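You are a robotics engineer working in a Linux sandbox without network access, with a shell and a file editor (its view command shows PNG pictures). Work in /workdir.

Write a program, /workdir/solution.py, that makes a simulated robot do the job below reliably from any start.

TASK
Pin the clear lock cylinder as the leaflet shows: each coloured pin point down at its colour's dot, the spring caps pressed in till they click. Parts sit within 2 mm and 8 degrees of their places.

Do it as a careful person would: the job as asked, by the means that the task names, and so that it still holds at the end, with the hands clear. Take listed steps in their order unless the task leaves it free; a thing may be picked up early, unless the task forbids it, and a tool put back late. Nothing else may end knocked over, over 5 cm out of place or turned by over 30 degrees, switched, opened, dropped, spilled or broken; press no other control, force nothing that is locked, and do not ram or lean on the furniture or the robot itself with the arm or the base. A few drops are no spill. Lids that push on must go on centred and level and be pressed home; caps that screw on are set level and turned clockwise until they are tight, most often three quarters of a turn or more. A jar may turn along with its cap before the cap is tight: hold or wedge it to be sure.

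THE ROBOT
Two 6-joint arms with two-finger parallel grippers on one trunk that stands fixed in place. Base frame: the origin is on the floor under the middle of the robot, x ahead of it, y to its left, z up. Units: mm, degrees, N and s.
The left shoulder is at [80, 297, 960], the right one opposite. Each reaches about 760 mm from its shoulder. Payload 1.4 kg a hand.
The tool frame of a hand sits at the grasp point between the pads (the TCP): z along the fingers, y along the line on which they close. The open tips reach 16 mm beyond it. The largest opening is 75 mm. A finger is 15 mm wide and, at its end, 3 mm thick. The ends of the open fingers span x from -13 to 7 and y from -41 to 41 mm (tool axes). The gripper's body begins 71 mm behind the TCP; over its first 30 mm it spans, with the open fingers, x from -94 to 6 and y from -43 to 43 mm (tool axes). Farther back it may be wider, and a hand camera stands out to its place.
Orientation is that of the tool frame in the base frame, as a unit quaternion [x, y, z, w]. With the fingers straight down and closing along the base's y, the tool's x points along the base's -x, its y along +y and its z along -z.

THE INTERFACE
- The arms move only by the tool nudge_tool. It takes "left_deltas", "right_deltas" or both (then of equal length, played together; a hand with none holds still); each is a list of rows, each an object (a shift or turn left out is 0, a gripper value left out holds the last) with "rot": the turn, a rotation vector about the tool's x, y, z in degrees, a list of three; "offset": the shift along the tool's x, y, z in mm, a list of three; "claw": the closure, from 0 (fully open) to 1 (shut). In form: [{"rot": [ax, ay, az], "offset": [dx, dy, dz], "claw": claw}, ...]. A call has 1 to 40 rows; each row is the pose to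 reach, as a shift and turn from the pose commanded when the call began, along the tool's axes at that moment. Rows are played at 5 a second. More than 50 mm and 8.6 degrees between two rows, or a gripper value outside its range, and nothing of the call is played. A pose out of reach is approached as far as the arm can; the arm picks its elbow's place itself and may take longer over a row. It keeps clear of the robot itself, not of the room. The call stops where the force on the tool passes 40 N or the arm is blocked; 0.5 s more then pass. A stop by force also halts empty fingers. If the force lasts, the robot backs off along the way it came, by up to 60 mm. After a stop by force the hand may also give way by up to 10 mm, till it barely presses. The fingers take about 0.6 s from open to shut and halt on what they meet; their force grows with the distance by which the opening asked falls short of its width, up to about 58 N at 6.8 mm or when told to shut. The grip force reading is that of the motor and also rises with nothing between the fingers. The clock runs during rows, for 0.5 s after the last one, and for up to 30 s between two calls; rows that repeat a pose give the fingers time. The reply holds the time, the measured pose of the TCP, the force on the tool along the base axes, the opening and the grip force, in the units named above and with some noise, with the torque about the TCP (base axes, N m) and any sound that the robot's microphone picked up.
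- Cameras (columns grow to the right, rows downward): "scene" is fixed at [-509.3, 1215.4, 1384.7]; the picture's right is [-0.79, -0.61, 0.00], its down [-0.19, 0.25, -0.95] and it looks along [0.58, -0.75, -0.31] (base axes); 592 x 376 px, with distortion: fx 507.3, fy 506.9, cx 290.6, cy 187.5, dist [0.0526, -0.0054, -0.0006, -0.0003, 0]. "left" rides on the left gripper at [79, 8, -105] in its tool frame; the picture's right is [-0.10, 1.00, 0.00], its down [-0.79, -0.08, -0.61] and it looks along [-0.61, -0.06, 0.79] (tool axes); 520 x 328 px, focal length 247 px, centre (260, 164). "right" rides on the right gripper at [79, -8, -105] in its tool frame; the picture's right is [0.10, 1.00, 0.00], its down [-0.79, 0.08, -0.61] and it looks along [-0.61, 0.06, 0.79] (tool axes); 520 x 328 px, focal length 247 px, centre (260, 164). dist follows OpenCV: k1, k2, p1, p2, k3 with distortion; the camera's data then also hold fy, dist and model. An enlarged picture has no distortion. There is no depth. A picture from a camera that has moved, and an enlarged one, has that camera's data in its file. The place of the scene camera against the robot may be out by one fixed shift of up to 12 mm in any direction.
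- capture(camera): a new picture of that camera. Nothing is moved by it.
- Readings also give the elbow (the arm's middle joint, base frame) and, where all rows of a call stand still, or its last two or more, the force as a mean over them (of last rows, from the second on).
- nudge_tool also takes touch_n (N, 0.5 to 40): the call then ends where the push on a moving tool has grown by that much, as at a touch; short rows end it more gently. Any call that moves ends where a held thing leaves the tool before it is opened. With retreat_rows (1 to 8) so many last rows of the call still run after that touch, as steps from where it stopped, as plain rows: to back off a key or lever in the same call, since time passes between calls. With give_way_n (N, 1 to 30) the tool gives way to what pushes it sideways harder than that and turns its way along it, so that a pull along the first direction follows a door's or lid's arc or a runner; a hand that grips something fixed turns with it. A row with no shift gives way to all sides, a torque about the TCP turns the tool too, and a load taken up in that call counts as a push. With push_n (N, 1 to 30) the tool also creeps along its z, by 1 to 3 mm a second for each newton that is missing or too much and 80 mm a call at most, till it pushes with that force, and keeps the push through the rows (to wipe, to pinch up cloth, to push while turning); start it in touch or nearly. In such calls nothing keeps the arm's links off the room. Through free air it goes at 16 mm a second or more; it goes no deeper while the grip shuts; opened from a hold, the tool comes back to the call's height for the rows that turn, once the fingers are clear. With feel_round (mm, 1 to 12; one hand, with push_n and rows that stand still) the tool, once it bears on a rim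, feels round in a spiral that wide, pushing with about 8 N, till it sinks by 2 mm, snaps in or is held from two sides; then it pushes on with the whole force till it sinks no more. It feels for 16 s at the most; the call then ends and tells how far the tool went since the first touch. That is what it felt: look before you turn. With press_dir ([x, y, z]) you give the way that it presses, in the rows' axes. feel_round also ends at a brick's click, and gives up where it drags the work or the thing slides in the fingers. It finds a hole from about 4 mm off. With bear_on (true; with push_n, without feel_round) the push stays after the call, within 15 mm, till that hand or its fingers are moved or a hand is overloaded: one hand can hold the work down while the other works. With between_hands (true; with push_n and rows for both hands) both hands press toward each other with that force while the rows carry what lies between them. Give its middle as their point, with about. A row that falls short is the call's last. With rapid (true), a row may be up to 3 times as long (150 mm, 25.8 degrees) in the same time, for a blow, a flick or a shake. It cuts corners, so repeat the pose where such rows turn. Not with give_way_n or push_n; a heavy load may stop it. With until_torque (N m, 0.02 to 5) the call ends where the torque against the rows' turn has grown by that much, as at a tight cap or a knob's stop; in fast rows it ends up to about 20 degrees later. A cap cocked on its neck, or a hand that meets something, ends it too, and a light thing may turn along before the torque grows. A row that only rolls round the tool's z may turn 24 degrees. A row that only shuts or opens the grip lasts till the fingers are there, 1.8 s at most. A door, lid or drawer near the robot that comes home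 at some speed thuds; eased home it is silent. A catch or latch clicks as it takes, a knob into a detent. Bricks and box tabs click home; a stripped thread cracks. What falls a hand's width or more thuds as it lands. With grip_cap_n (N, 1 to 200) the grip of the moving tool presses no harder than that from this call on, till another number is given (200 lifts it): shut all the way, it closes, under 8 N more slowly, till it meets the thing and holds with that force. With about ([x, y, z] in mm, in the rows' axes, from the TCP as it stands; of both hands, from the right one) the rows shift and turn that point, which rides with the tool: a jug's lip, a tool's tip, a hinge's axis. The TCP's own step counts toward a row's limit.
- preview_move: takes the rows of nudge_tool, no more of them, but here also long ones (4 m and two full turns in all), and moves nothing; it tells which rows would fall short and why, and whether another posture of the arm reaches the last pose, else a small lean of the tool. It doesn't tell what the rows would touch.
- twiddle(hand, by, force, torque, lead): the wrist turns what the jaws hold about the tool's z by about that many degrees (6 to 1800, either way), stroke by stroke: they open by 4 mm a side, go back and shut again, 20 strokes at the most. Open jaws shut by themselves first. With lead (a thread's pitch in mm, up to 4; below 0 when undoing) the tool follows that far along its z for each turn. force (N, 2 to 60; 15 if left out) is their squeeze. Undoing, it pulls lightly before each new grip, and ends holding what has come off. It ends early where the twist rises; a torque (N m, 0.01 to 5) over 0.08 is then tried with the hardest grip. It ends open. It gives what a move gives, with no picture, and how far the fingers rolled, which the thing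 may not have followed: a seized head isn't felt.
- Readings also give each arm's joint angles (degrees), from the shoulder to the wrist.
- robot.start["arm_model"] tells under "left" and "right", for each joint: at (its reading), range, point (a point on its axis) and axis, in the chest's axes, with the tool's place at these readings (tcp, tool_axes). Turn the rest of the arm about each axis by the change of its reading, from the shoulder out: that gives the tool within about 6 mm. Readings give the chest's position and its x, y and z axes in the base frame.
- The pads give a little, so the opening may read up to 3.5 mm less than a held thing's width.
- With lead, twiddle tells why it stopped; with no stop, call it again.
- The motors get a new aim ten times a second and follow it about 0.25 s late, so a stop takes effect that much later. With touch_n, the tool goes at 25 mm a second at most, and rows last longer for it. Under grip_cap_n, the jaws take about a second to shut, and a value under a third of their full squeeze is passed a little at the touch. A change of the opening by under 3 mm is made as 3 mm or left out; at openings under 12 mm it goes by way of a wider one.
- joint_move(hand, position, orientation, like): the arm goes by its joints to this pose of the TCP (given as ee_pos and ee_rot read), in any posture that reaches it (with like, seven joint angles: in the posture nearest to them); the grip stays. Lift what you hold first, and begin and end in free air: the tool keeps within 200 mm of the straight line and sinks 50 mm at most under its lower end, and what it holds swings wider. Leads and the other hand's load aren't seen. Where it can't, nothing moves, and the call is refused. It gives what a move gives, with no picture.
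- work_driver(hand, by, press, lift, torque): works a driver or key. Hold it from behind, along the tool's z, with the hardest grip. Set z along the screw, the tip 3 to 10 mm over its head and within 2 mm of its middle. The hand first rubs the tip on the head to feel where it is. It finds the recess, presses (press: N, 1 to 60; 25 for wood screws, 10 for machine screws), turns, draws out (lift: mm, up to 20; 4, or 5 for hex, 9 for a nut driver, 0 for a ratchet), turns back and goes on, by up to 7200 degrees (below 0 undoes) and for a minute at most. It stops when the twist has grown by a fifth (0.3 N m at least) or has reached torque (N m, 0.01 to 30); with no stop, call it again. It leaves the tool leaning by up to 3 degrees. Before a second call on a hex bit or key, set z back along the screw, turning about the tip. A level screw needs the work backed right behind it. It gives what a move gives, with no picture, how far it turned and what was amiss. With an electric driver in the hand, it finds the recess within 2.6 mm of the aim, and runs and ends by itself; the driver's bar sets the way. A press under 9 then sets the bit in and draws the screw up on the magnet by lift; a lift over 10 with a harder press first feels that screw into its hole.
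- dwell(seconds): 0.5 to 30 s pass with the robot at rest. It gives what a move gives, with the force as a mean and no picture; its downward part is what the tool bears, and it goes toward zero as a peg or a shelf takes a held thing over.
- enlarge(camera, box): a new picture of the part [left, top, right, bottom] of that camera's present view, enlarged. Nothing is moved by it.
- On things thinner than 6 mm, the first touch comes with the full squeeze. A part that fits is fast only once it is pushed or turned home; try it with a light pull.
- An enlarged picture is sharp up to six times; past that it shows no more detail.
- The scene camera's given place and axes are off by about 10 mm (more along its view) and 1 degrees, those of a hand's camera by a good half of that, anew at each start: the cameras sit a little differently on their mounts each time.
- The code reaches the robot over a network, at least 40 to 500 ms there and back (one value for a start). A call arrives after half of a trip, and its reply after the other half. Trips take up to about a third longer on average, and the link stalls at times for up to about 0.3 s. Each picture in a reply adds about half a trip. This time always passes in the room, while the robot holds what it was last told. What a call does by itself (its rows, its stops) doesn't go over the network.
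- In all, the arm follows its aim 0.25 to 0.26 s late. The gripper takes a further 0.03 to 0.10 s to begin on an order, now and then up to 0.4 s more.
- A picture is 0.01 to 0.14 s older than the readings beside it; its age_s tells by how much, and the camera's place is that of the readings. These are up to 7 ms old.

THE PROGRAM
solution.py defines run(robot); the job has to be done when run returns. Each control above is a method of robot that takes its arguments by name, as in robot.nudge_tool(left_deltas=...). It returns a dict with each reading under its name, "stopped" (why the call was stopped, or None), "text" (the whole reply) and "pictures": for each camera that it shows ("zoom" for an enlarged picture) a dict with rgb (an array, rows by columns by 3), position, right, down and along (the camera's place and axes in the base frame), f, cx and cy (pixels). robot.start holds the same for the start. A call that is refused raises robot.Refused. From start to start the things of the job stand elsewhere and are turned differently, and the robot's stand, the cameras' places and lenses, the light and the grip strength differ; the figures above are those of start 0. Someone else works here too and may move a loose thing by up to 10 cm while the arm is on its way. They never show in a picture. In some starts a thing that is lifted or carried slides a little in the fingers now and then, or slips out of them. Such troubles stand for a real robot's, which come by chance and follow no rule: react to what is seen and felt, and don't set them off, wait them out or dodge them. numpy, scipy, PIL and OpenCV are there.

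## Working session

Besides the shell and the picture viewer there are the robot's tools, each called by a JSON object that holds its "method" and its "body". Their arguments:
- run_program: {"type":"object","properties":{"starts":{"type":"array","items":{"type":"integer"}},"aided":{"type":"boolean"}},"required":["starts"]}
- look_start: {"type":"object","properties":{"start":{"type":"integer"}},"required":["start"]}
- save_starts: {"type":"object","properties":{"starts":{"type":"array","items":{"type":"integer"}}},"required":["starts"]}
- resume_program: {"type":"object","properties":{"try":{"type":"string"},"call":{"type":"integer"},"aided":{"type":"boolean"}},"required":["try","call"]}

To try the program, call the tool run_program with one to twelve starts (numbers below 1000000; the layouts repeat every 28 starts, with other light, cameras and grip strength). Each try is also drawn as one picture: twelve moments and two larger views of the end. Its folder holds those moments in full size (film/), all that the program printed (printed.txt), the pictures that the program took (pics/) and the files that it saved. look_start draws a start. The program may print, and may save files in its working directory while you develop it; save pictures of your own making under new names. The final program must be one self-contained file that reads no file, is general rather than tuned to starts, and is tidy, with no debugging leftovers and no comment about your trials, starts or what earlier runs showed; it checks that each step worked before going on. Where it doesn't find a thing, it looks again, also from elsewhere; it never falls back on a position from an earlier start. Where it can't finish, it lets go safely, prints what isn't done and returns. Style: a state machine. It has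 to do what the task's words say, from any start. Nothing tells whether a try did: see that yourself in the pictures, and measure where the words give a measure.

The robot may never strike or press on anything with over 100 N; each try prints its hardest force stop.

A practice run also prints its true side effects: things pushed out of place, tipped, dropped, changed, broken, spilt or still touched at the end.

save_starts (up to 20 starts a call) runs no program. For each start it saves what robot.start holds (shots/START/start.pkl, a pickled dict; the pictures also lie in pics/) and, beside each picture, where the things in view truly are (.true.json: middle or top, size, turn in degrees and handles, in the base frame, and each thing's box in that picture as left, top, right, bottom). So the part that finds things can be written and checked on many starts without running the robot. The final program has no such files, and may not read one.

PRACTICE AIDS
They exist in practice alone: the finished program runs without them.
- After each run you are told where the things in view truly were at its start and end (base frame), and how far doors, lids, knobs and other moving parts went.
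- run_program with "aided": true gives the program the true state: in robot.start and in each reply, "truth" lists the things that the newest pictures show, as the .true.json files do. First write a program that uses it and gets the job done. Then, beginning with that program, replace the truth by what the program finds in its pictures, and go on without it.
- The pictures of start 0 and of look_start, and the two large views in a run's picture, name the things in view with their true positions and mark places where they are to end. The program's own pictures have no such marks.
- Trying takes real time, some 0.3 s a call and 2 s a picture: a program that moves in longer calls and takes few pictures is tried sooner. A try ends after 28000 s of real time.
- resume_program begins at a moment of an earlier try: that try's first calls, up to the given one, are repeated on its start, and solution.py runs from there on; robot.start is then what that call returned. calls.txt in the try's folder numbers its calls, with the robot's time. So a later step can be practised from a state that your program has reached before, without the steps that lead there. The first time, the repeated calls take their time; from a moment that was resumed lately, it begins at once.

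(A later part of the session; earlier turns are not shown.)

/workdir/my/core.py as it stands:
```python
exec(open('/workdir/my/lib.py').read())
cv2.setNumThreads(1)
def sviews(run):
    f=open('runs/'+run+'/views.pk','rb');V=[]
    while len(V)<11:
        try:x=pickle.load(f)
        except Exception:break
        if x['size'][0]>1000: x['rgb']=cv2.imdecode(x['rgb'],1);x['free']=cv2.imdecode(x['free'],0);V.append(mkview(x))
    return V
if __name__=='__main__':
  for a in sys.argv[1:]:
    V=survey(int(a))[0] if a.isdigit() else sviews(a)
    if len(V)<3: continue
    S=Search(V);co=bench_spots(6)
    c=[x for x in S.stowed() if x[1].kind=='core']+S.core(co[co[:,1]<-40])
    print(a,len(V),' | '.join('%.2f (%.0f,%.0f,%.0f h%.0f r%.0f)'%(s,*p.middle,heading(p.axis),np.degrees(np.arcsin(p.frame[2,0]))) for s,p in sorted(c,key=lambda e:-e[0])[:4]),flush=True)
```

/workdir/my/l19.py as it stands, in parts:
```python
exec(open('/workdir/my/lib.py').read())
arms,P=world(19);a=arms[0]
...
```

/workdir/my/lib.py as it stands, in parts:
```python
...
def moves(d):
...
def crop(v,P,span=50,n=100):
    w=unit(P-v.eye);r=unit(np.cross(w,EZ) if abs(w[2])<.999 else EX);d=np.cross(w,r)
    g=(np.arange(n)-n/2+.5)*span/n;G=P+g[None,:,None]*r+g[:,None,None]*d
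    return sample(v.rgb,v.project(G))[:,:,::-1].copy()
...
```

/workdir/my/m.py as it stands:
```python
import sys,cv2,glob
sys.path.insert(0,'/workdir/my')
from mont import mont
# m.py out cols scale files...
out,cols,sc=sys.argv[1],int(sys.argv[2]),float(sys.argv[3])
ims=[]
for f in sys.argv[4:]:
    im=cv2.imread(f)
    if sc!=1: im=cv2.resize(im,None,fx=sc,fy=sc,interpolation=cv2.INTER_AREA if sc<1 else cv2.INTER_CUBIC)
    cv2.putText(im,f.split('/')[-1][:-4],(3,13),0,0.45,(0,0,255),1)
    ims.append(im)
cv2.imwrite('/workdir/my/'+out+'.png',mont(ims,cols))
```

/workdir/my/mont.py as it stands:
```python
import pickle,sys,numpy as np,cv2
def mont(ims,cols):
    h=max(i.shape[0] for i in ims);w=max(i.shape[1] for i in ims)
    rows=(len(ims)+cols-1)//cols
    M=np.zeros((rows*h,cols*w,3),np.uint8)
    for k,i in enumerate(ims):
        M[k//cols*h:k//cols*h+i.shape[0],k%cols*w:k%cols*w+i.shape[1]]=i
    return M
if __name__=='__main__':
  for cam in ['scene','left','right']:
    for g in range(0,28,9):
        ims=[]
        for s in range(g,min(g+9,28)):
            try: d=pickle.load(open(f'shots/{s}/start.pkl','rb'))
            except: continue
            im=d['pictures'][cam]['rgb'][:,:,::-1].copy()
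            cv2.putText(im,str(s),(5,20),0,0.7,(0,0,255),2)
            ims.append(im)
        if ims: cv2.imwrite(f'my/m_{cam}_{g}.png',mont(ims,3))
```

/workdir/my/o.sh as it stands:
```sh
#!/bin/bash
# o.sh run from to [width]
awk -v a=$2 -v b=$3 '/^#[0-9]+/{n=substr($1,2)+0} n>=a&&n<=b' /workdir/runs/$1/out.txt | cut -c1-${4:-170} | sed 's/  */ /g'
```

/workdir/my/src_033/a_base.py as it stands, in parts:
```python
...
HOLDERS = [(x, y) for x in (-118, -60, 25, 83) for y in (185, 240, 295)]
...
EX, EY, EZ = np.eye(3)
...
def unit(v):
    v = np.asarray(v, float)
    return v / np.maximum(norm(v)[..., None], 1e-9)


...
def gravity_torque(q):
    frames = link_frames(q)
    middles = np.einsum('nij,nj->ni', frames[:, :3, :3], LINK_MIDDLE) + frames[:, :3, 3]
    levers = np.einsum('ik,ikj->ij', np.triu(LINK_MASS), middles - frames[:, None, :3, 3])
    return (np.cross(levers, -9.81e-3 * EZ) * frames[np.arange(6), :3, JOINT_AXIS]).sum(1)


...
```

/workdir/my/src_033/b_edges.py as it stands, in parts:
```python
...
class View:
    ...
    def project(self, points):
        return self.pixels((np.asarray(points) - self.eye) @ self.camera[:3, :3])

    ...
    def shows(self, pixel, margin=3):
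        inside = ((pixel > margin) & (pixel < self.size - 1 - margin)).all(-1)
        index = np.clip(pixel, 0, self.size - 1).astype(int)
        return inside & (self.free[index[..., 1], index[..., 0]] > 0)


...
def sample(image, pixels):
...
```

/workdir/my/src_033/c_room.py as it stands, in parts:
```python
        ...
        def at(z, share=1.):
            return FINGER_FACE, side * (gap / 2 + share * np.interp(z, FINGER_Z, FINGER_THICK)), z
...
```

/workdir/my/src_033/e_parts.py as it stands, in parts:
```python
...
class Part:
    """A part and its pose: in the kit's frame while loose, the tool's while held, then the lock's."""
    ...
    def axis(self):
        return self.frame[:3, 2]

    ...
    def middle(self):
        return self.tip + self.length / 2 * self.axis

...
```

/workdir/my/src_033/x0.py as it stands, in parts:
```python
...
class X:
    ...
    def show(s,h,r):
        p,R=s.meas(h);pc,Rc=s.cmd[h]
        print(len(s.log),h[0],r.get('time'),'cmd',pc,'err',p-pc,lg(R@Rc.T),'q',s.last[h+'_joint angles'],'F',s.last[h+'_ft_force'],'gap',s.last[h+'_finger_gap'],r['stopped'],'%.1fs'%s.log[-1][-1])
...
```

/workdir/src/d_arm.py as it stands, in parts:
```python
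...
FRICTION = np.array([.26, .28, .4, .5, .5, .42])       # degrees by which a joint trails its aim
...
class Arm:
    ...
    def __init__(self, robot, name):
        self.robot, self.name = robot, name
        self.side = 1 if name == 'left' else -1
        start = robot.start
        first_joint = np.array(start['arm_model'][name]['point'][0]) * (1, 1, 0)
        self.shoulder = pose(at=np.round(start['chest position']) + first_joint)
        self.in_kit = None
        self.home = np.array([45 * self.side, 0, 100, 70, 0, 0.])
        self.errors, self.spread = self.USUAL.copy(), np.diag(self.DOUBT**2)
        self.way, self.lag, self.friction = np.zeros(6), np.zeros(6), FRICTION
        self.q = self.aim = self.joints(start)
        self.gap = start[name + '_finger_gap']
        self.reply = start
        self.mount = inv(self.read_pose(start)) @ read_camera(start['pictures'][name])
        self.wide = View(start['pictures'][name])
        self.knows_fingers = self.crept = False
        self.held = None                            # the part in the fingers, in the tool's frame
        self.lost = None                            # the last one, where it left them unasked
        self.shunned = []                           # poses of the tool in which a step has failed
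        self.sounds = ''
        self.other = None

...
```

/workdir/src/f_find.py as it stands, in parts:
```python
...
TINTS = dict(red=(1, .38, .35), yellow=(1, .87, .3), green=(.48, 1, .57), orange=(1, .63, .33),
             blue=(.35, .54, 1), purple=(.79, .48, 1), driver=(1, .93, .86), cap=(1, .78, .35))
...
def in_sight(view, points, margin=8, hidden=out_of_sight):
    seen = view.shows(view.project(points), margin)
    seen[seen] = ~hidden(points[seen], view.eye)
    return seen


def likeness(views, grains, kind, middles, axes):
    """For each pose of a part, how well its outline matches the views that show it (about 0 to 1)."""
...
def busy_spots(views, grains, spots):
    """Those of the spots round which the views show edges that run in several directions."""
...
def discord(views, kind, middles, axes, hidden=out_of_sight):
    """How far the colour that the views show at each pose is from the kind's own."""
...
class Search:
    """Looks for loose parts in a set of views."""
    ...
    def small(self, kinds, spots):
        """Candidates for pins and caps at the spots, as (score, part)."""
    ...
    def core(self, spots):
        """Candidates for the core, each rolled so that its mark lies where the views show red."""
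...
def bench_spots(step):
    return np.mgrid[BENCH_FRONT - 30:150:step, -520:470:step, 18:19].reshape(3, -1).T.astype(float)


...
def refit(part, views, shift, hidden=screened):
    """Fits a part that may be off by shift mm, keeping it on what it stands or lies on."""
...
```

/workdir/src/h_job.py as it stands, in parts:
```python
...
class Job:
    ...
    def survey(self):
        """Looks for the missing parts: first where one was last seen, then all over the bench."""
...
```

View /workdir/my/a.png

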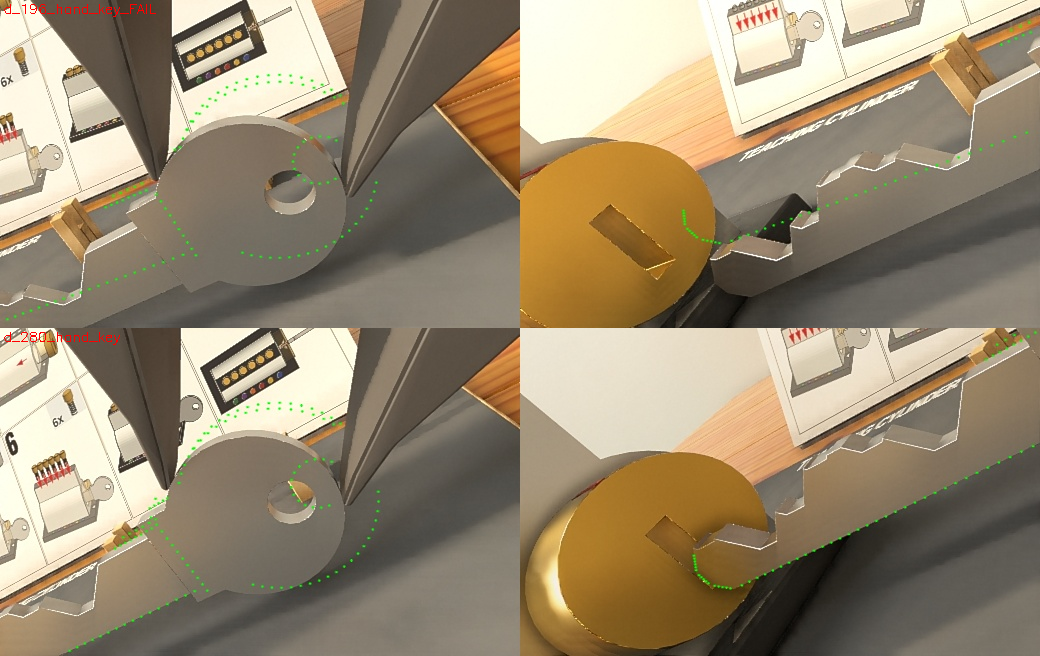

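```bash
cd /workdir; for s in 79 54 61 84; do echo "--- $s"; grep -E 'SELECT|LOOSE|Setback|PLAN driver' runs/036_start$s/out.txt | sed -E 's/(cap|key|core|red|blue|green|purple|orange|yellow)\([^)]*\) ?//g; s/cost.*//; s/\{.core[^}]*\}//' | cut -c1-260 | awk '!s[substr($0,5)]++' | head -22; done; python3 my/m.py a 3 .7 runs/036_start{79,54,61,84}/d_*pre_driver_FAIL.jpg
```

```text
--- 79
#105 SELECT  0.2 cap56 key54 blu53 cap52 dri51 yel51 pur50 red48 gre48 cap47 dri47 cor46 dri45 cap45 cap43 ora42 dri37 dri35 cap35 dri34
#105 LOOSE {} driver(20.9,356.0,10.3 h-72 t0) driver(-11.9,257.0,21.2 h-176 t0) driver(118.9,348.9,10.3 h32 t0) driver(90.0,257.9,21.2 h1 t0) driver(25.0,185.0,21.2 h-70 t0) driver(-92.4,-253.1,17.2 h0 t90)
#348 LOOSE {} driver(20.9,356.0,10.3 h-72 t0) driver(-11.9,257.0,21.2 h-176 t0) driver(118.9,348.9,10.3 h32 t0) driver(90.0,257.9,21.2 h1 t0) driver(25.0,185.0,21.2 h-70 t0) driver(-92.4,-253.1,17.2 h0 t90) 
#348 PLAN driver(20.9,356.0,10.3 h-72 t0) left hole 0 
#370 PLAN driver(-11.9,257.0,21.2 h-176 t0) left hole 1 
#396 PLAN driver(118.9,348.9,10.3 h32 t0) left hole 2 
#423 PLAN driver(90.0,257.9,21.2 h1 t0) left hole 3 
#446 PLAN driver(25.0,185.0,21.2 h-70 t0) left hole 4 
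#470 PLAN driver(-92.4,-253.1,17.2 h0 t90) right mat None 
Setback: the driver is not where it was seen
#497 SELECT {'driver': 1} 0.33 
#513 SELECT {'driver': 1} 0.3 dri30
#513 LOOSE {} driver(-45.2,-41.5,17.1 h178 t90)
Setback: no driver is found within reach
--- 54
#119 SELECT  0.2 cap59 blu53 key51 yel51 red50 cap49 pur44 dri44 ora43 dri41 gre40 cap39 cor39 cap39 cap38 dri31 dri31 dri31 dri30 cap29
#119 LOOSE {} driver(57.1,327.0,21.1 h-71 t0) driver(110.1,223.0,21.1 h125 t0) driver(25.0,240.0,21.1 h-28 t0) driver(24.9,184.9,21.0 h-37 t0) driver(83.1,295.0,21.2 h-75 t0) driver(-152.8,-290.5,16.9 h-90 t89)
#331 PLAN driver(57.1,327.0,21.1 h-71 t0) left hole 0 
#353 PLAN driver(110.1,223.0,21.1 h125 t0) left hole 1 
#376 PLAN driver(25.0,240.0,21.1 h-28 t0) left hole 2 
#393 PLAN driver(24.9,184.9,21.0 h-37 t0) right hole 3 
#420 PLAN driver(83.1,295.0,21.2 h-75 t0) left hole 4 
#440 PLAN driver(-152.8,-290.5,16.9 h-90 t89) right hole 5 
Setback: the driver is not where it was seen
#462 SELECT {'driver': 1} 0.33 
#477 SELECT {'driver': 1} 0.3 dri31
#477 LOOSE {} driver(-89.9,-148.6,24.4 h16 t137)
#477 PLAN driver(-89.9,-148.6,24.4 h16 t137) right hole 5 
Setback: the driver lies otherwise than was thought
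#481 LOOSE {} driver(-89.5,-150.9,20.0 h-8 t139)
#481 PLAN driver(-89.5,-150.9,20.0 h-8 t139) right hole 5 
#517 SELECT {'driver': 1} 0.3 dri33
#517 LOOSE {} driver(-117.1,-111.7,17.0 h178 t90)
Setback: no driver is found within reach
--- 61
#106 SELECT  0.2 cap54 dri52 red50 cap49 yel48 pur47 gre47 dri47 ora46 cap45 dri45 cor45 cap44 dri43 cap43 dri42 key42 blu41 cap36 dri35
#106 LOOSE {} driver(-21.0,350.1,6.2 h90 t90) driver(29.1,161.9,20.9 h-85 t0) driver(-12.9,254.0,21.1 h-117 t0) driver(133.2,284.1,21.0 h-57 t0) driver(46.1,201.0,21.0 h-88 t0) driver(83.1,185.0,21.1 h-99 t0)
#322 LOOSE {} driver(-21.0,350.1,6.2 h90 t90) driver(29.1,161.9,20.9 h-85 t0) driver(-12.9,254.0,21.1 h-117 t0) driver(133.2,284.1,21.0 h-57 t0) driver(46.1,201.0,21.0 h-88 t0) driver(83.1,185.0,21.1 h-99 t0) 
#322 PLAN driver(29.1,161.9,20.9 h-85 t0) left hole 0 
Setback: the driver is not where it was seen
#343 SELECT {'driver': 1} 0.33 dri43
#343 LOOSE {} driver(-21.0,350.1,6.2 h90 t90) driver(-12.9,254.0,21.1 h-117 t0) driver(133.2,284.1,21.0 h-57 t0) driver(46.1,201.0,21.0 h-88 t0) driver(83.1,185.0,21.1 h-99 t0) driver(73.7,115.1,17.2 h-47 t74)
#343 PLAN driver(-12.9,254.0,21.1 h-117 t0) left hole 0 
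#360 PLAN driver(133.2,284.1,21.0 h-57 t0) left hole 1 
#380 PLAN driver(46.1,201.0,21.0 h-88 t0) left hole 2 
#399 PLAN driver(83.1,185.0,21.1 h-99 t0) left hole 3 
#419 PLAN driver(-21.0,350.1,6.2 h90 t90) left hole 4 
#441 PLAN driver(73.7,115.1,17.2 h-47 t74) left mat None 
Setback: the driver lies otherwise than was thought
#445 LOOSE {} driver(74.1,115.0,17.1 h-46 t89)
#445 PLAN driver(74.1,115.0,17.1 h-46 t89) left hole 5 
#474 LOOSE {} 
Setback: the cap lies otherwise than was thought
--- 84
#105 SELECT  0.2 cap61 cap53 yel52 gre50 dri48 blu48 ora47 pur46 key46 cap45 cap45 cap45 dri41 red41 dri38 dri37 dri37 cor36 dri32 cap32
#105 LOOSE {} driver(51.1,348.4,10.1 h173 t0) driver(15.9,203.2,21.0 h-97 t0) driver(83.2,155.1,21.1 h-13 t0) driver(123.2,298.4,21.0 h-104 t0) driver(25.0,240.0,21.1 h26 t0) driver(82.8,240.2,21.1 h70 t0)
Setback: the core lies otherwise than was thought
Setback: the red lies otherwise than was thought
#312 PLAN driver(51.1,348.4,10.1 h173 t0) left hole 0 
#331 PLAN driver(15.9,203.2,21.0 h-97 t0) left hole 1 
#349 PLAN driver(83.2,155.1,21.1 h-13 t0) left hole 2 
Setback: the driver is not where it was seen
#369 SELECT {'driver': 1} 0.33 dri39
#369 LOOSE {} driver(123.2,298.4,21.0 h-104 t0) driver(25.0,240.0,21.1 h26 t0) driver(82.8,240.2,21.1 h70 t0) driver(75.0,81.2,17.1 h-103 t74)
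#369 PLAN driver(123.2,298.4,21.0 h-104 t0) left hole 2 
#392 PLAN driver(25.0,240.0,21.1 h26 t0) left hole 3 
#414 PLAN driver(82.8,240.2,21.1 h70 t0) left hole 4 
#431 PLAN driver(75.0,81.2,17.1 h-103 t74) left mat None 
Setback: the driver lies otherwise than was thought
#435 LOOSE {} driver(75.0,81.1,17.2 h-96 t90)
#435 PLAN driver(75.0,81.1,17.2 h-96 t90) left hole 5 
#458 LOOSE {} 
Setback: the cap slipped out of the fingers
#585 SELECT {'cap': 1} 0.33 cap45
Setback: the cap cannot be put in place as it is held
```

View /workdir/my/a.png

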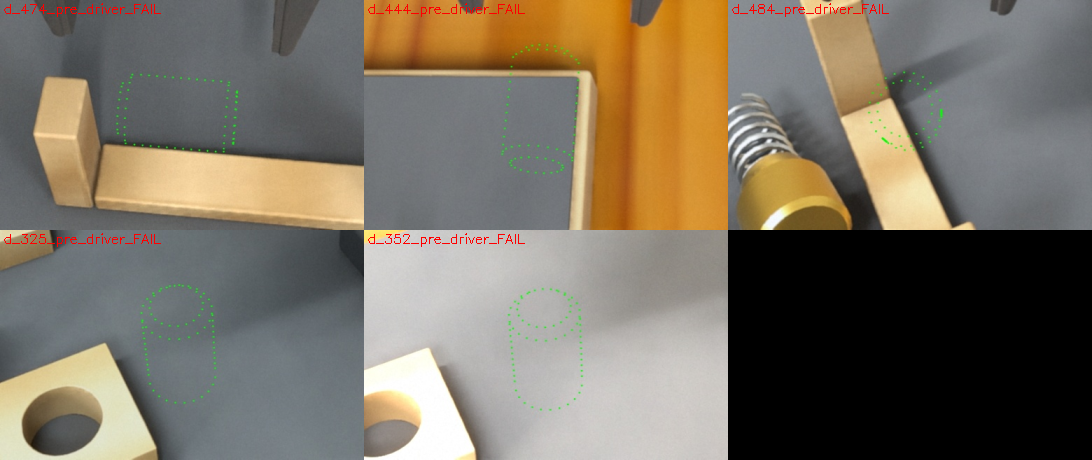

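```bash
cd /workdir; export OMP_NUM_THREADS=1 OPENBLAS_NUM_THREADS=1; cat > my/drv.py <<'E'
__name__='x'
exec(open('/workdir/my/core.py').read())
ims=[]
for a in sys.argv[1:]:
    V=survey(int(a))[0] if a.isdigit() else sviews(a)
    S=Search(V);P=np.array([83,185,21.])
    print(a,'busy',len(busy_spots(V,S.fine,np.array([[83,185,18.]]))),'like',likeness(V,S.fine,'driver',P[None],EZ[None]),'coarse',likeness(V,S.coarse,'driver',P[None],EZ[None]),'disc',discord(V,'driver',P[None],EZ[None]),'refit',refit(Part.at('driver',P,EZ),V,1)[1])
    for x,y in HOLDERS:
        Q=np.array([x,y,21.]);print('   ',x,y,likeness(V,S.fine,'driver',Q[None],EZ[None]),discord(V,'driver',Q[None],EZ[None]),'%.2f'%refit(Part.at('driver',Q,EZ),V,.5)[1])
    c=S.small(['driver'],bench_spots(3))
    for s,p in sorted(c,key=lambda e:-e[0])[:12]: print('  %.2f'%s,p.middle.round(),p.axis.round(1),'%.2f'%refit(p,V,1)[1])
    r=[crop(v,P,50,130) for v in V if v.shows(v.project(P[None]),8)[0]][:6];ims+=r+[r[0]*0]*(6-len(r))
show(ims,6)
E
python3 my/drv.py 036_start79 036_start54; grep -n "def screened" -B12 -A12 src/b_edges.py
```

```text
036_start79 busy 1 like [0.3] coarse [0.21] disc [0.01] refit 0.8536082944308911
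    -118 185 [0.4] [0.54] 0.53
    -118 240 [0.24] [0.01] 0.36
    -118 295 [0.23] [0.] 0.34
    -60 185 [0.2] [0.01] 0.35
    -60 240 [0.29] [0.71] 0.42
    -60 295 [0.2] [0.01] 0.33
    25 185 [0.31] [0.01] 0.84
    25 240 [0.15] [0.04] 0.35
    25 295 [0.13] [0.05] 0.30
    83 185 [0.3] [0.01] 0.85
    83 240 [0.13] [0.17] 0.29
    83 295 [0.11] [0.1] 0.30
  0.52 [ 21. 356.  10.] [0. 0. 1.] 0.83
  0.47 [-12. 257.  21.] [0. 0. 1.] 0.77
  0.46 [118. 349.  10.] [0. 0. 1.] 0.80
  0.38 [ 89. 258.  21.] [0. 0. 1.] 0.78
  0.36 [ 25. 186.  21.] [0. 0. 1.] 0.83
  0.34 [ -93. -253.   17.] [-1.  0. -0.] 0.44
  0.31 [ 83. 185.  21.] [0. 0. 1.] 0.84
  0.24 [-118.  240.   21.] [0. 0. 1.] 0.35
  0.24 [-118.  296.   21.] [0. 0. 1.] 0.35
  0.23 [-63. 288.  24.] [ 1. -0.  0.] 0.33
  0.23 [ 19. 288.  26.] [-0.9  0.  -0.5] 0.40
  0.23 [ 20. 185.  26.] [1.  0.  0.3] 0.50
036_start54 busy 1 like [0.27] coarse [0.21] disc [0.01] refit 0.69515084030763
    -118 185 [0.26] [0.01] 0.41
    -118 240 [0.25] [0.01] 0.36
    -118 295 [0.23] [0.] 0.37
    -60 185 [0.21] [0.] 0.33
    -60 240 [0.21] [0.01] 0.37
    -60 295 [0.23] [0.] 0.34
    25 185 [0.24] [0.01] 0.69
    25 240 [0.26] [0.01] 0.61
    25 295 [0.2] [0.01] 0.36
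    83 185 [0.27] [0.01] 0.69
    83 240 [0.11] [0.11] 0.29
    83 295 [0.27] [0.01] 0.78
  0.45 [ 56. 327.  21.] [0. 0. 1.] 0.74
  0.42 [110. 223.  21.] [0. 0. 1.] 0.73
  0.32 [ 24. 186.  21.] [0. 0. 1.] 0.70
  0.31 [ -99. -128.   19.] [-1.  -0.2  0.2] 0.55
  0.31 [ 82. 296.  21.] [0. 0. 1.] 0.78
  0.31 [  98. -219.   18.] [ 0.1  1.  -0.1] 0.34
  0.30 [-153. -292.   17.] [0. 1. 0.] 0.49
  0.30 [-153. -292.   18.] [ 0. -1. -0.] 0.50
  0.30 [ 24. 241.  21.] [0. 0. 1.] 0.61
  0.29 [ -89. -245.   25.] [-1. -0. -0.] 0.38
  0.29 [ 82. 186.  21.] [0. 0. 1.] 0.69
  0.28 [-152.  108.   17.] [-0.1 -1.  -0.2] 0.57
116-        corners, sides = [(x0, y0), (x1, y0), (x1, y1), (x0, y1)], [-EY, EX, EY, -EX]
117-        for i in range(4):
118-            a, b = np.array([*corners[i], z]), np.array([*corners[i - 3], z])
119-            self.line(a, b, max(1, int(norm(a - b) / spacing)), [EZ, sides[i]], outside * sides[i])
120-            if uprights:
121-                self.line([*corners[i], MAT_Z + 5], a, uprights, [sides[i - 1], sides[i]])
122-
123-    def facing(self, eye):
124-        toward = eye - self.rows[:, :1]
125-        return self.rows[((toward * self.rows[:, 3:]).sum(2) > 0).any(1), :3]
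126-
127-
128:def screened(points, eye, boxes=(*HOLDER_BLOCKS, RACK_BLOCK, *POSTS)):
129-    """Which points the lock or the board's fixtures hide from the eye."""
130-    housing = PLINTH, TOWER, block(LOCK_X, 40, 28, 63, 76)
131-    return behind(points, eye, boxes) | behind(Lock.from_kit(points), Lock.from_kit(eye), housing)
132-
133-
134-def board_edges():
135-    edges = Edges()
136-    edges.box((BOARD[0] + 2, BOARD[2] + 2, 0, BOARD[1] - 2, BOARD[3] - 2, MAT_Z), 12, 1)
137-    for box in HOLDER_BLOCKS:
138-        edges.box(box, 8, -1)
139-    for box in [RACK_BLOCK, *POSTS]:
140-        edges.box(box, 8, -1, 3)
```

View /workdir/my/a.png

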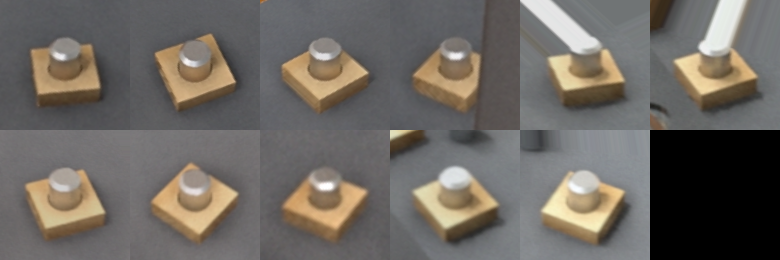

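```bash
cd /workdir; export OMP_NUM_THREADS=1 OPENBLAS_NUM_THREADS=1; mkdir -p my/cand; cat > my/cand.py <<'E'
__name__='x'
exec(open('/workdir/my/core.py').read())
def inner(V,p):
    o=[]
    for v in V:
        if not in_sight(v,p.middle[None])[0]: continue
        side=unit(np.cross(p.axis,v.eye-p.middle))
        G=np.array([p.middle+a*p.axis+b*side for a in np.linspace(-.3,.5,7)*p.length for b in np.linspace(-4,4,7)])
        g=np.log(sample(v.rgb,v.project(G)).mean(-1)+8.);o.append(np.subtract(*np.percentile(g,(85,15))))
    return np.median(o) if o else 0,len(o)
for a in sys.argv[1:]:
    V=survey(int(a))[0] if a.isdigit() else sviews(a)
    if len(V)<11: continue
    S=Search(V);c=S.small(list(TINTS),bench_spots(3));out=[]
    for s,p in c:
        if s>.18:
            r,sh=refit(p,V,1);out.append((p.kind,s,sh,*inner(V,p),p.middle,p.axis,r.middle,r.axis))
    pickle.dump(out,open('my/cand/%s.pkl'%a,'wb'))
E
(python3 my/cand.py $(ls runs | grep '^03[56]_') 0 1 2 3 > my/o1.txt 2>&1 &  python3 my/cand.py $(seq 4 27) > my/o2.txt 2>&1 &) ; sleep 1; my/o.sh 036_start84 640 668 190 | grep -v -E '^#[0-9]+ (loc|lean)' | awk '!s[$0]++' | head -40; python3 my/m.py a 3 .7 $(ls runs/036_start84/d_*cap*.jpg | tail -3)
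```

```text
#642 glide pad [ -4.2 32. 150.9] miss [ 1.7 -1.3 -0. 0. -0.6 -0.1] F [3.1, -2.1, 0.2] gap 0.0
#645 trim pad [ -2.2 30.7 151.6] miss [-0.3 -0. -1.6 0.3 -0.1 -0. ] F [0.5, 0.0, -0.5] gap 0.0
#646 glide pad [ -2.3 30.2 148.3] miss [-0.2 0.5 -2.3 0.4 0. 0.1] F [6.0, -3.6, 1.1] gap 0.0
#648 heard: snap
#650 glide pad [ -1.9 30.3 164.5] miss [-0.6 0.4 2.4 0.2 -0. 0. ] F [-2.2, 1.8, -1.9] gap 0.0
#650 == choose t=1185
#650 PLAN cap(-92.4,-125.0,20.4 h93 t93) right mat None cost 17.57 6 2.32 w 10.2 20.2 z [ 1. 0. -0.] [ 32. 52. 78. 60. 0. -63.]
#650 == approach t=1185
#654 fit 0.71 (0.71 35) cap(-90.7,-124.8,20.4 h91 t93) d [1.7 0.2 0. ] [-0.4 -1.1 0. ]
#654 discord [0.03]
#654 == grasp t=1201
#655 glide pad [ -84.1 -133.7 44.2] miss [-2.1 3.5 2. 0.1 0. 0.2] F [-1.6, -1.6, 1.8] gap 20.0
#657 trim pad [ -84.6 -133. 44.3] miss [-1.6 2.9 1.9 0.3 -0.1 0.5] F [-1.5, -1.9, 0.2] gap 20.0
#658 glide pad [ -91.4 -133.6 17.1] miss [ 1.1 3.4 5.5 0.4 -0.4 0.5] F [0.0, -0.3, 1.8] gap 20.0
#664 trim pad [ -89.2 -131.2 22.6] miss [-1.1 1. -0.1 1.2 -0.2 -0.1] F [0.0, -0.5, 1.0] gap 20.0
#665 glide pad [ -91.2 -131.8 17.6] miss [ 0.9 1.6 4.2 0.6 0. -0.1] F [2.3, 1.0, -0.7] gap 20.0
#666 grip pad [ -91.3 -132.1 17.8] F [1.9, 0.9, 0.1] gap 10.1
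#667 glide tip [ -87.8 -144.5 50.8] [-1.8 57.2] F [-0.6, 1.1, -0.3] gap 10.1
#667 == carry t=1229
Setback: the cap cannot be put in place as it is held
#667 == recover t=1229
Not done: chamber 3 lacks its spring cap
calls 667 real 2372 cpu 209
```

View /workdir/my/a.png

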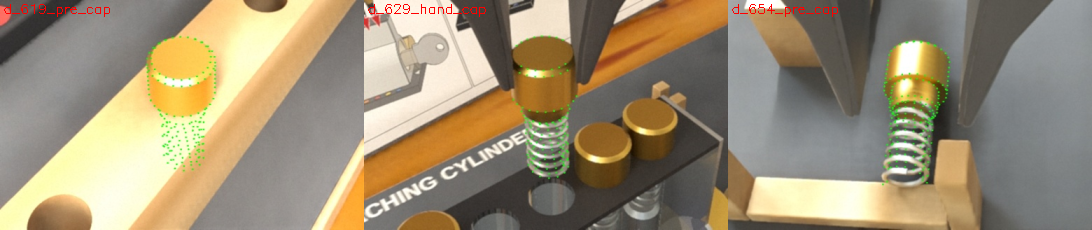

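```bash
cd /workdir; export OMP_NUM_THREADS=1 OPENBLAS_NUM_THREADS=1; cat > my/fr.py <<'E'
exec(open('/workdir/my/lib.py').read())
ALL=[]
for run in sorted(glob.glob('runs/03[56]_*')):
    M=moves(run)
    for h in M:
        X=[]
        for m in M[h]:
            A=m['aims'];gap=m['r'][h+'_finger_gap']
            if len(A)<4 or m['r']['stopped'] or 40<gap<64 or len(A)-1 in(13,15) and np.abs(m['q']-m['q0']).max()<5: continue
            d=m['q']-m['q0'];last=A[-1]-A[-3];lag=(A[-1]-m['q'])*np.sign(last)
            fr=FRICTION+(0,.07,0,0,0,0)*np.abs(gravity_torque(m['q']))
            ok=(np.abs(d)>.1)&(d*last>0)
            X.append(np.where(ok,lag/fr,np.nan))
            for j in np.nonzero(ok)[0]: ALL.append((run,h,m['n'],j,len(A)-1,d[j],last[j],lag[j],fr[j],gravity_torque(m['q'])[j],(A[-1]-A[-2])[j]))
        if len(X)>40: print(run[5:],h[0],len(X),np.nanmedian(X,0),np.subtract(*np.nanpercentile(X,(75,25),0)))
pickle.dump(ALL,open('my/fr.pkl','wb'))
E
python3 my/fr.py
```

```text
035_start35 l 119 [0.92 0.94 1.19 1.1  0.85 0.75] [0.59 0.39 1.   0.8  0.37 0.46]
035_start35 r 216 [0.8  0.9  1.47 1.42 0.71 0.82] [0.48 0.6  1.34 1.2  0.42 0.45]
035_start36 l 144 [0.73 0.9  1.45 1.42 0.89 0.73] [0.56 0.38 1.03 1.06 0.48 0.42]
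035_start36 r 181 [0.85 0.93 1.26 1.29 1.02 0.89] [0.45 0.51 1.26 1.06 0.43 0.57]
035_start39 l 267 [0.79 0.98 1.71 1.15 1.15 0.96] [0.84 0.66 5.01 1.87 0.73 0.95]
035_start39 r 219 [0.76 0.96 1.16 1.03 0.77 0.96] [0.58 0.5  1.18 0.96 0.4  0.54]
035_start43 l 207 [1.   0.91 1.19 1.23 0.74 0.81] [0.66 0.4  1.3  0.97 0.48 0.43]
035_start43 r 202 [0.79 0.9  1.23 1.08 0.76 0.73] [0.62 0.44 1.18 0.98 0.41 0.51]
035_start44 l 270 [0.77 1.   1.29 1.39 0.79 0.85] [0.56 0.49 1.17 0.97 0.44 0.45]
035_start44 r 131 [1.12 0.96 1.33 1.1  0.94 0.91] [1.04 0.47 1.42 1.19 0.52 0.58]
035_start45 l 302 [0.72 0.9  1.26 1.3  0.99 0.83] [0.66 0.48 1.14 0.95 0.41 0.43]
035_start45 r 58 [0.85 0.91 1.24 1.07 1.16 0.99] [0.55 0.34 1.21 0.67 0.47 0.58]
035_start48 l 236 [0.8  0.91 1.16 1.32 0.75 0.85] [0.65 0.5  1.12 1.11 0.45 0.52]
035_start48 r 207 [0.76 0.82 1.34 1.18 0.83 0.73] [0.59 0.39 1.46 1.27 0.52 0.49]
035_start52 l 271 [0.66 0.93 1.09 1.3  0.76 0.81] [0.52 0.38 1.16 1.05 0.39 0.4 ]
035_start52 r 119 [0.97 0.93 0.93 1.34 1.11 1.06] [0.79 0.34 1.52 1.11 0.46 0.66]
035_start55 l 278 [1.07 0.83 1.31 1.12 0.82 0.8 ] [0.65 0.38 1.05 1.02 0.41 0.49]
035_start55 r 120 [1.16 0.85 1.31 1.23 1.07 0.89] [0.44 0.4  1.23 1.27 0.54 0.54]
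036_start42 l 289 [0.79 0.91 1.27 1.33 0.83 0.89] [0.56 0.3  0.92 0.73 0.4  0.43]
036_start42 r 52 [0.92 0.89 1.49 1.18 1.08 0.71] [0.38 0.45 1.07 1.07 0.46 0.59]
036_start47 l 143 [0.67 0.94 0.99 1.18 0.77 0.88] [0.39 0.35 1.15 0.97 0.41 0.52]
036_start47 r 237 [0.8  0.9  1.06 1.04 0.84 0.92] [0.69 0.36 1.44 0.92 0.49 0.52]
036_start49 l 278 [0.76 0.91 1.09 1.25 0.84 0.77] [0.75 0.31 1.38 0.98 0.41 0.53]
036_start49 r 75 [0.77 0.96 1.18 1.21 0.87 0.78] [0.62 0.49 1.48 1.01 0.49 0.39]
036_start53 l 286 [0.69 0.87 1.09 1.07 0.97 1.01] [0.55 0.44 2.56 1.63 0.58 1.01]
036_start53 r 68 [0.89 0.89 0.99 0.87 0.95 0.85] [0.42 0.48 1.17 0.83 0.52 0.58]
036_start54 l 81 [0.69 0.94 1.31 1.15 0.81 0.71] [0.61 0.38 1.25 0.86 0.4  0.48]
036_start54 r 153 [1.04 0.86 1.03 1.15 0.81 0.74] [0.92 0.33 1.07 0.93 0.41 0.44]
036_start58 l 291 [0.71 0.93 1.26 1.31 0.91 0.75] [0.51 0.38 1.28 0.99 0.42 0.48]
036_start58 r 58 [0.9  0.85 0.9  1.07 1.02 0.84] [0.48 0.32 1.46 1.04 0.6  0.51]
036_start61 l 231 [0.93 0.97 1.17 1.07 0.83 0.67] [0.69 0.45 1.07 0.85 0.44 0.41]
036_start61 r 165 [0.71 0.89 1.17 1.32 0.95 0.74] [0.61 0.41 1.24 1.   0.42 0.59]
036_start65 l 298 [0.72 0.97 1.22 1.   0.81 0.62] [0.67 0.37 1.26 1.02 0.54 0.55]
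036_start65 r 79 [0.9  0.93 1.34 1.27 0.99 0.78] [0.74 0.58 1.71 0.91 0.53 0.45]
036_start79 l 178 [0.61 0.89 1.21 1.05 0.95 0.95] [0.47 0.33 1.17 0.95 0.37 0.46]
036_start79 r 79 [0.98 0.89 1.09 1.19 1.13 0.76] [0.48 0.3  1.18 0.98 0.53 0.6 ]
036_start84 l 274 [0.75 0.94 1.23 1.31 0.87 0.86] [0.48 0.35 1.26 0.94 0.4  0.44]
036_start84 r 67 [1.19 0.87 1.44 1.18 1.06 0.97] [0.78 0.57 1.23 1.22 0.54 0.47]
```

```bash
cd /workdir; sed -n 1,112p src/b_edges.py; sed -n 140,360p src/b_edges.py
```

```text
# ---------------------------------------------------------------- pictures and edge fitting


class View:
    """One picture, with the camera's pose and the pixels that the hand hides."""

    def __init__(self, picture, camera=None, hidden=()):
        self.rgb = picture['rgb']
        self.f = picture['f']
        self.centre = np.array([picture['cx'], picture['cy']]) - .5
        self.size = np.array(self.rgb.shape[1::-1])
        self.camera = camera
        self.free = np.ones(self.rgb.shape[:2], np.uint8)
        self.hide(hidden)

    def hide(self, bodies):
        for body in bodies:
            hull = cv2.convexHull(np.clip(self.pixels(body), -2e4, 2e4).astype(np.int32))
            cv2.fillConvexPoly(self.free, hull, 0)

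    @property
    def eye(self):
        return self.camera[:3, 3]

    def smooth(self):
        return cv2.GaussianBlur(self.rgb.astype(np.float32), (0, 0), .8)

    def pixels(self, local):
        return local[..., :2] / np.maximum(local[..., 2:], 1) * self.f + self.centre

    def project(self, points):
        return self.pixels((np.asarray(points) - self.eye) @ self.camera[:3, :3])

    def ray(self, pixel):
        flat = (np.asarray(pixel, float) - self.centre) / self.f
        return unit(np.concatenate([flat, np.ones_like(flat[..., :1])], -1) @ self.camera[:3, :3].T)

    def at_height(self, pixel, z):
        ray = self.ray(pixel)
        return self.eye + ray * ((z - self.eye[2]) / np.minimum(ray[..., 2], -1e-3))[..., None]

    def scale(self, point):
        """Pixels to the millimetre at a point."""
        return self.f / np.maximum((np.asarray(point) - self.eye) @ self.camera[:3, 2], 1)

    def shows(self, pixel, margin=3):
        inside = ((pixel > margin) & (pixel < self.size - 1 - margin)).all(-1)
        index = np.clip(pixel, 0, self.size - 1).astype(int)
        return inside & (self.free[index[..., 1], index[..., 0]] > 0)


def joined(upper, lower):
    """Two pictures put together with their exposures matched, rows and columns swapped."""
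    gain = np.sqrt(np.median((upper[-2:] + 1.) / (lower[:2] + 1.)))
    whole = np.clip(np.vstack([upper / gain, lower * gain]), 0, 255).astype(np.uint8)
    return np.ascontiguousarray(whole.swapaxes(0, 1))


def sample(image, pixels):
    pixels = np.asarray(pixels, np.float32)
    flat = pixels.reshape(-1, 2)
    padded = np.resize(flat, (len(flat) // 512 + 1, 512, 2))
    values = cv2.remap(image, padded, None, cv2.INTER_LINEAR, borderMode=cv2.BORDER_REPLICATE)
    values = values.reshape(-1, *image.shape[2:])[:len(flat)]
    return values.reshape(*pixels.shape[:-1], *image.shape[2:])


def behind(points, eye, boxes):
    """Which points a box (low corner, high corner) hides from the eye."""
    boxes = np.asarray(boxes, float)
    way = (eye - points)[:, None] + 1e-9
    a = (boxes[:, :3] + .3 - points[:, None]) / way
    b = (boxes[:, 3:] - .3 - points[:, None]) / way
    near, far = np.minimum(a, b).max(2), np.maximum(a, b).min(2)
    return ((near < far) & (far > 0) & (near < 1)).any(1)


def behind_rods(points, eye, rods):
    """Which points a rod (middle, axis, half length, radius) hides from the eye."""
    if not len(rods):
        return np.zeros(len(points), bool)
    middle, axis, half, radius = map(np.array, zip(*rods))
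    start, way = eye - middle, points - eye
    level, climb = (start * axis).sum(1), way @ axis.T + 1e-9
    a = (way**2).sum(1)[:, None] - climb**2
    b = way @ start.T - climb * level
    root = np.sqrt(np.maximum(b**2 - a * ((start**2).sum(1) - level**2 - radius**2), 0))
    ends = (-half - level) / climb, (half - level) / climb
    near = np.maximum((-b - root) / a, np.minimum(*ends))
    far = np.minimum((root - b) / a, np.maximum(*ends))
    return ((near < far) & (far > 0) & (near < 1)).any(1)


class Edges:
    """Points on a model's edges: place, tangent, brighter side and the two faces' normals."""

    def __init__(self):
        self.rows = np.zeros((0, 5, 3))

    def add(self, points, tangents, faces, bright=(0, 0, 0)):
        new = np.stack(np.broadcast_arrays(points, unit(tangents), bright, faces[0], faces[-1]), 1)
        self.rows = np.concatenate([self.rows, new])

    def line(self, a, b, count, faces, bright=(0, 0, 0)):
        points = np.linspace(a, b, count + 2)[1:-1]
        self.add(points, np.subtract(b, a), faces, bright)

    def circle(self, middle, radius, normal, count, outside=0):
        a = np.arange(count)[:, None] * 2 * np.pi / count
        u = unit(np.cross(normal, (.3, .5, .8)))
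        out = np.cos(a) * u + np.sin(a) * np.cross(normal, u)
        self.add(middle + radius * out, np.cross(normal, out), [normal], outside * out)
        edges.box(box, 8, -1, 3)
    for x, y in HOLDERS:
        edges.circle((x, y, HOLDER_Z), 6.3, EZ, 10, 1)
    for x, y in RACK:
        edges.circle((x, y, RACK_Z), 6.2, EZ, 8, 1)
    return edges


def lock_edges():
    edges = Edges()
    edges.box(PLINTH, 12)
    edges.box(TOWER, 6)
    for y in CHAMBERS:
        edges.circle((DOT_X, y, DOT_Z), 5, EZ, 12, -1)
        edges.circle((LOCK_X, y, LOCK_TOP), 6.45, EZ, 12)
    arc = np.radians(np.arange(5, 65, 9))[:, None]
    for x, side in ((TOWER[0], -EX), (TOWER[3], EX)):
        edges.line((x, LOCK_FRONT, LOCK_TOP - 2), (x, LOCK_BACK, LOCK_TOP - 2), 20, [side])
        out = np.cos(arc) * side + np.sin(arc) * EZ
        for y, end in ((LOCK_FRONT, -EY), (LOCK_BACK, EY)):
            foot, top = np.array([x, y, 92]), np.array([x, y, LOCK_TOP])
            edges.line(foot, top, 7, [end, side])
            edges.line(foot - 1.6 * end, top - 1.6 * end, 7, [-end, side])
            edges.add((LOCK_X, y, BORE_Z) + 34 * out, np.cross(EY, out), [end, out])
            edges.line((LOCK_X, y, 23) + 34 * side, (LOCK_X, y, BORE_Z) + 34 * side, 6, [end])
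    for y, end in ((LOCK_FRONT, -EY), (LOCK_BACK, EY)):
        edges.circle((LOCK_X, y, BORE_Z), BORE_R, end, 24)
    return edges


BOARD_EDGES, LOCK_EDGES = board_edges(), lock_edges()


class Trace:
    """A rigid model's edges in one view. place(x) takes them into the camera's frame."""

    STEP = .5

    def __init__(self, view, image, rows, place, x):
        self.view, self.place = view, place
        frame = place(x)
        at = view.pixels(apply(frame, rows[:, 0]))
        seen = view.shows(at)
        rows, self.at = rows[seen], at[seen]
        self.points = rows[:, 0]
        along = unit(view.pixels(apply(frame, rows[:, 0] + .1 * rows[:, 1])) - self.at)
        self.across, self.along = along[:, ::-1] * (1, -1), along
        bright = view.pixels(apply(frame, rows[:, 0] + .1 * rows[:, 2])) - self.at
        self.sign = np.sign((bright * self.across).sum(1)) * rows[:, 2].any(1)
        self.slopes = np.stack([self.offsets(x + .01 * e) / .01 for e in np.eye(len(x))], 1)
        self.image = image

    def offsets(self, x):
        moved = self.view.pixels(apply(self.place(x), self.points))
        return ((moved - self.at) * self.across).sum(1)

    def contrast(self, reach):
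        """Edge strength across each point, from -reach to reach pixels."""
        steps = np.arange(-reach - self.STEP, reach + 1.1 * self.STEP, self.STEP)
        line = self.at[:, None] + self.across[:, None] * steps[:, None]
        values = sum(sample(self.image, line + k * self.along[:, None]) for k in (-1.2, 0, 1.2)) / 3
        strength = norm(values[:, 2:] - values[:, :-2])
        rising = values[:, 2:].max(2) - values[:, :-2].max(2)
        return strength * np.where(rising * self.sign[:, None] < 0, .1, 1)


def best_guess(contrast, slopes, spread, reach, draws=500):
    """Searches the prior for the step that lays most points on edges."""
    rng = np.random.default_rng(0)
    ridge = np.maximum(contrast - .7 * cv2.blur(contrast, (17, 1)), 0)
    reward = (ridge / (ridge + 5)).astype(np.float32)
    pick = rng.permutation(len(slopes))[:260]
    reward, slopes = reward[pick], slopes[pick]
    root, rows = np.linalg.cholesky(spread), np.arange(len(pick))
    best = np.zeros((1, len(spread)))
    for width in (1, .5, .25, .12):
        tries = best[rng.integers(len(best), size=draws)]
        tries = np.vstack([best, tries + width * rng.normal(size=tries.shape)])
        blurred = cv2.GaussianBlur(reward, (0, 1), max(1, width * reach * .3), sigmaY=.1)
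        index = np.rint((tries @ root.T @ slopes.T + reach) / Trace.STEP).astype(int)
        within = (index >= 0) & (index < reward.shape[1])
        score = (blurred[rows, np.clip(index, 0, reward.shape[1] - 1)] * within).mean(1)
        best = tries[np.argsort(.002 * (tries**2).sum(1) - score)[:12]]
    return root @ best[0]


def nearest_edges(contrast, reach):
    """For each point the offset of its edge and how much that edge counts."""
    steps = np.arange(contrast.shape[1]) * Trace.STEP - reach
    left, middle, right = contrast[:, :-2], contrast[:, 1:-1], contrast[:, 2:]
    merit = np.sqrt(middle) * (middle >= left) * (middle > right) * np.exp(-(steps[1:-1] / reach)**2)
    rows, peak = np.arange(len(contrast)), merit.argmax(1)
    a, b, c = left[rows, peak], middle[rows, peak], right[rows, peak]
    fine = np.clip(.5 * (a - c) / np.minimum(a - 2 * b + c, -1e-6), -1, 1)
    return steps[peak + 1] + Trace.STEP * fine, np.clip((b - 3) / 10, 0, 1) * (merit.max(1) > 0)


def fit_edges(views, outline, place, spread, search=True, slack=.7):
    """Fits a model to edges in the views.

    x is the model's unknown step, with prior covariance spread; place(x, view) is the model's
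    pose in the view's camera and outline(eye, x, view) its edges as seen from there.
    Returns x, the information that the pictures gave, and the share of points on edges.
    """
    x, images = np.zeros(len(spread)), [view.smooth() for view in views]

    def trace():
        traces = [Trace(view, image, outline(inv(place(x, view))[:3, 3], x, view),
                        lambda step, view=view: place(step, view), x)
                  for view, image in zip(views, images)]
        return traces, np.concatenate([t.slopes for t in traces])

    traces, slopes = trace()
    if len(slopes) < 12:
        return x, np.zeros_like(spread), 0.
    doubt = np.percentile(np.sqrt((slopes @ spread * slopes).sum(1)), 80)
    if search and doubt > .8:
        reach = int(np.clip(3 * doubt, 3, 30))
        x = best_guess(np.concatenate([t.contrast(reach) for t in traces]), slopes, spread, reach)
    for reach in (4, 3, 2, 2):
        traces, slopes = trace()
        if len(slopes) < 12:
            return x, np.zeros_like(spread), 0.
        miss, trust = nearest_edges(np.concatenate([t.contrast(reach) for t in traces]), reach)
        step = np.zeros_like(x)
        for _ in range(3):
            left = miss - slopes @ step
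            weight = trust / (1 + (left / (.5 * reach * slack))**2)**2 / slack**2
            information = slopes.T @ (slopes * weight[:, None])
            step = np.linalg.solve(information + inv(spread),
                                   slopes.T @ (weight * miss) - inv(spread) @ x)
        x = x + step
    return x, information, float(np.mean(np.sqrt(trust) * (np.abs(left) < 1.2 * slack)))


def fit_camera(views, camera, spread, rods=(), slip=.3):
    """Corrects a camera's pose by those edges of board and lock that the rods don't hide.

    The lock may have slid by about slip mm. Returns what fit_edges does, and the lock's frame.
    """
    of_lock = [copy.copy(view) for view in views]

    def model(x, view):
        return Lock.slid(*x[6:]) if view in of_lock else pose()

    def place(x, view):
        return inv(camera @ twist(x[:6])) @ model(x, view)

    def outline(eye, x, view):
        rows = (LOCK_EDGES if view in of_lock else BOARD_EDGES).facing(eye)
        rows = rows[view.shows(view.pixels(apply(place(x, view), rows[:, 0])))]
        points, eye = apply(model(x, view), rows[:, 0]), apply(model(x, view), eye)
        return rows[~screened(points, eye) & ~behind_rods(points, eye, rods)]

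    sliding = np.diag([slip, slip, slip / 2])**2
    x, both, share = fit_edges(views + of_lock, outline, place, block_diag(spread, sliding))
    information = both[:6, :6] - both[:6, 6:] @ np.linalg.solve(both[6:, 6:] + inv(sliding), both[6:, :6])
    return x[:6], information, share, Lock.slid(*x[6:])


def round_spots(view):
    """Small ellipses in a picture: column, row, long diameter, and whether dark inside."""
    value = cv2.resize(view.smooth().max(2), None, fx=2, fy=2, interpolation=cv2.INTER_CUBIC)
    found = []
    for level in range(50, 240, 18):
        contours, nesting = cv2.findContours((value > level).astype(np.uint8), cv2.RETR_CCOMP,
                                             cv2.CHAIN_APPROX_NONE)
        for k, contour in enumerate(contours):
            if not 18 < len(contour) < 200:
                continue
            middle, axes, slant = cv2.fitEllipse(contour)
            if not 4 < min(axes) > max(axes) / 4:
                continue
            radii = norm((contour[:, 0] - middle) @ turn([0, 0, slant])[:2, :2] * 2 / axes)
            if np.abs(radii - 1).max() * min(axes) < 2.4:
                found.append((*(np.array(middle) - .5) / 2, max(axes) / 2, nesting[0, k, 3] >= 0))
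    found, spots = np.array(found).reshape(-1, 4), []
    while len(found):
        same = norm(found[:, :2] - found[0, :2]) < 2
        if same.sum() > 1:
            spots.append(np.median(found[same], 0))
        found = found[~same]
    return np.array(spots).reshape(-1, 4)


MARKS = np.array([(x, y, HOLDER_Z) for x, y in HOLDERS] + [(x, y, RACK_Z) for x, y in RACK]
                 + [(DOT_X, y, DOT_Z) for y in CHAMBERS], float)
MARK_IS_HOLE = MARKS[:, 0] != DOT_X


def find_kit(view):
    """The camera's pose from the kit's holes and dots, given only its rough height and slope."""
    spots, guesses = round_spots(view), {}
    alike = (spots[:, 3:] == MARK_IS_HOLE)
    loose = np.diag(1 / np.array([30, 30, 30, 4, 4, 4.])**2)
    for spot, mark in zip(*np.nonzero(alike)):
        start = shifted(view.camera, MARKS[mark] - view.at_height(spots[spot, :2], MARKS[mark, 2]))
        if not 7 < spots[spot, 2] * apply(inv(start), MARKS[mark])[2] / view.f < 18:
            continue
        x = np.zeros(6)
        for reach in (8, 8, 6, 4, 2):
            at, *moved = [view.pixels(apply(inv(start @ twist(x + .01 * e)), MARKS))
                          for e in np.eye(7, 6, -1)]
            i, j = np.nonzero(alike & (norm(spots[:, None, :2] - at) < reach))
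            if len(i) < 3:
                break
            slopes = ((np.stack(moved, -1) - at[..., None]) / .01)[j].reshape(-1, 6)
            x = x + np.linalg.solve(slopes.T @ slopes + loose,
                                    slopes.T @ (spots[i, :2] - at[j]).ravel() - loose @ x)
        if len(i) >= 7:
            guesses[tuple(i), tuple(j)] = start @ twist(x)
    best, best_share = None, .45
    for pairs in sorted(guesses, key=lambda pairs: -len(pairs[0]))[:4]:
        x, _, share, _ = fit_camera([view], guesses[pairs], np.diag([2, 2, 2, .4, .4, .4])**2)
        if share > best_share:
            best, best_share = guesses[pairs] @ twist(x), share
    return best
```

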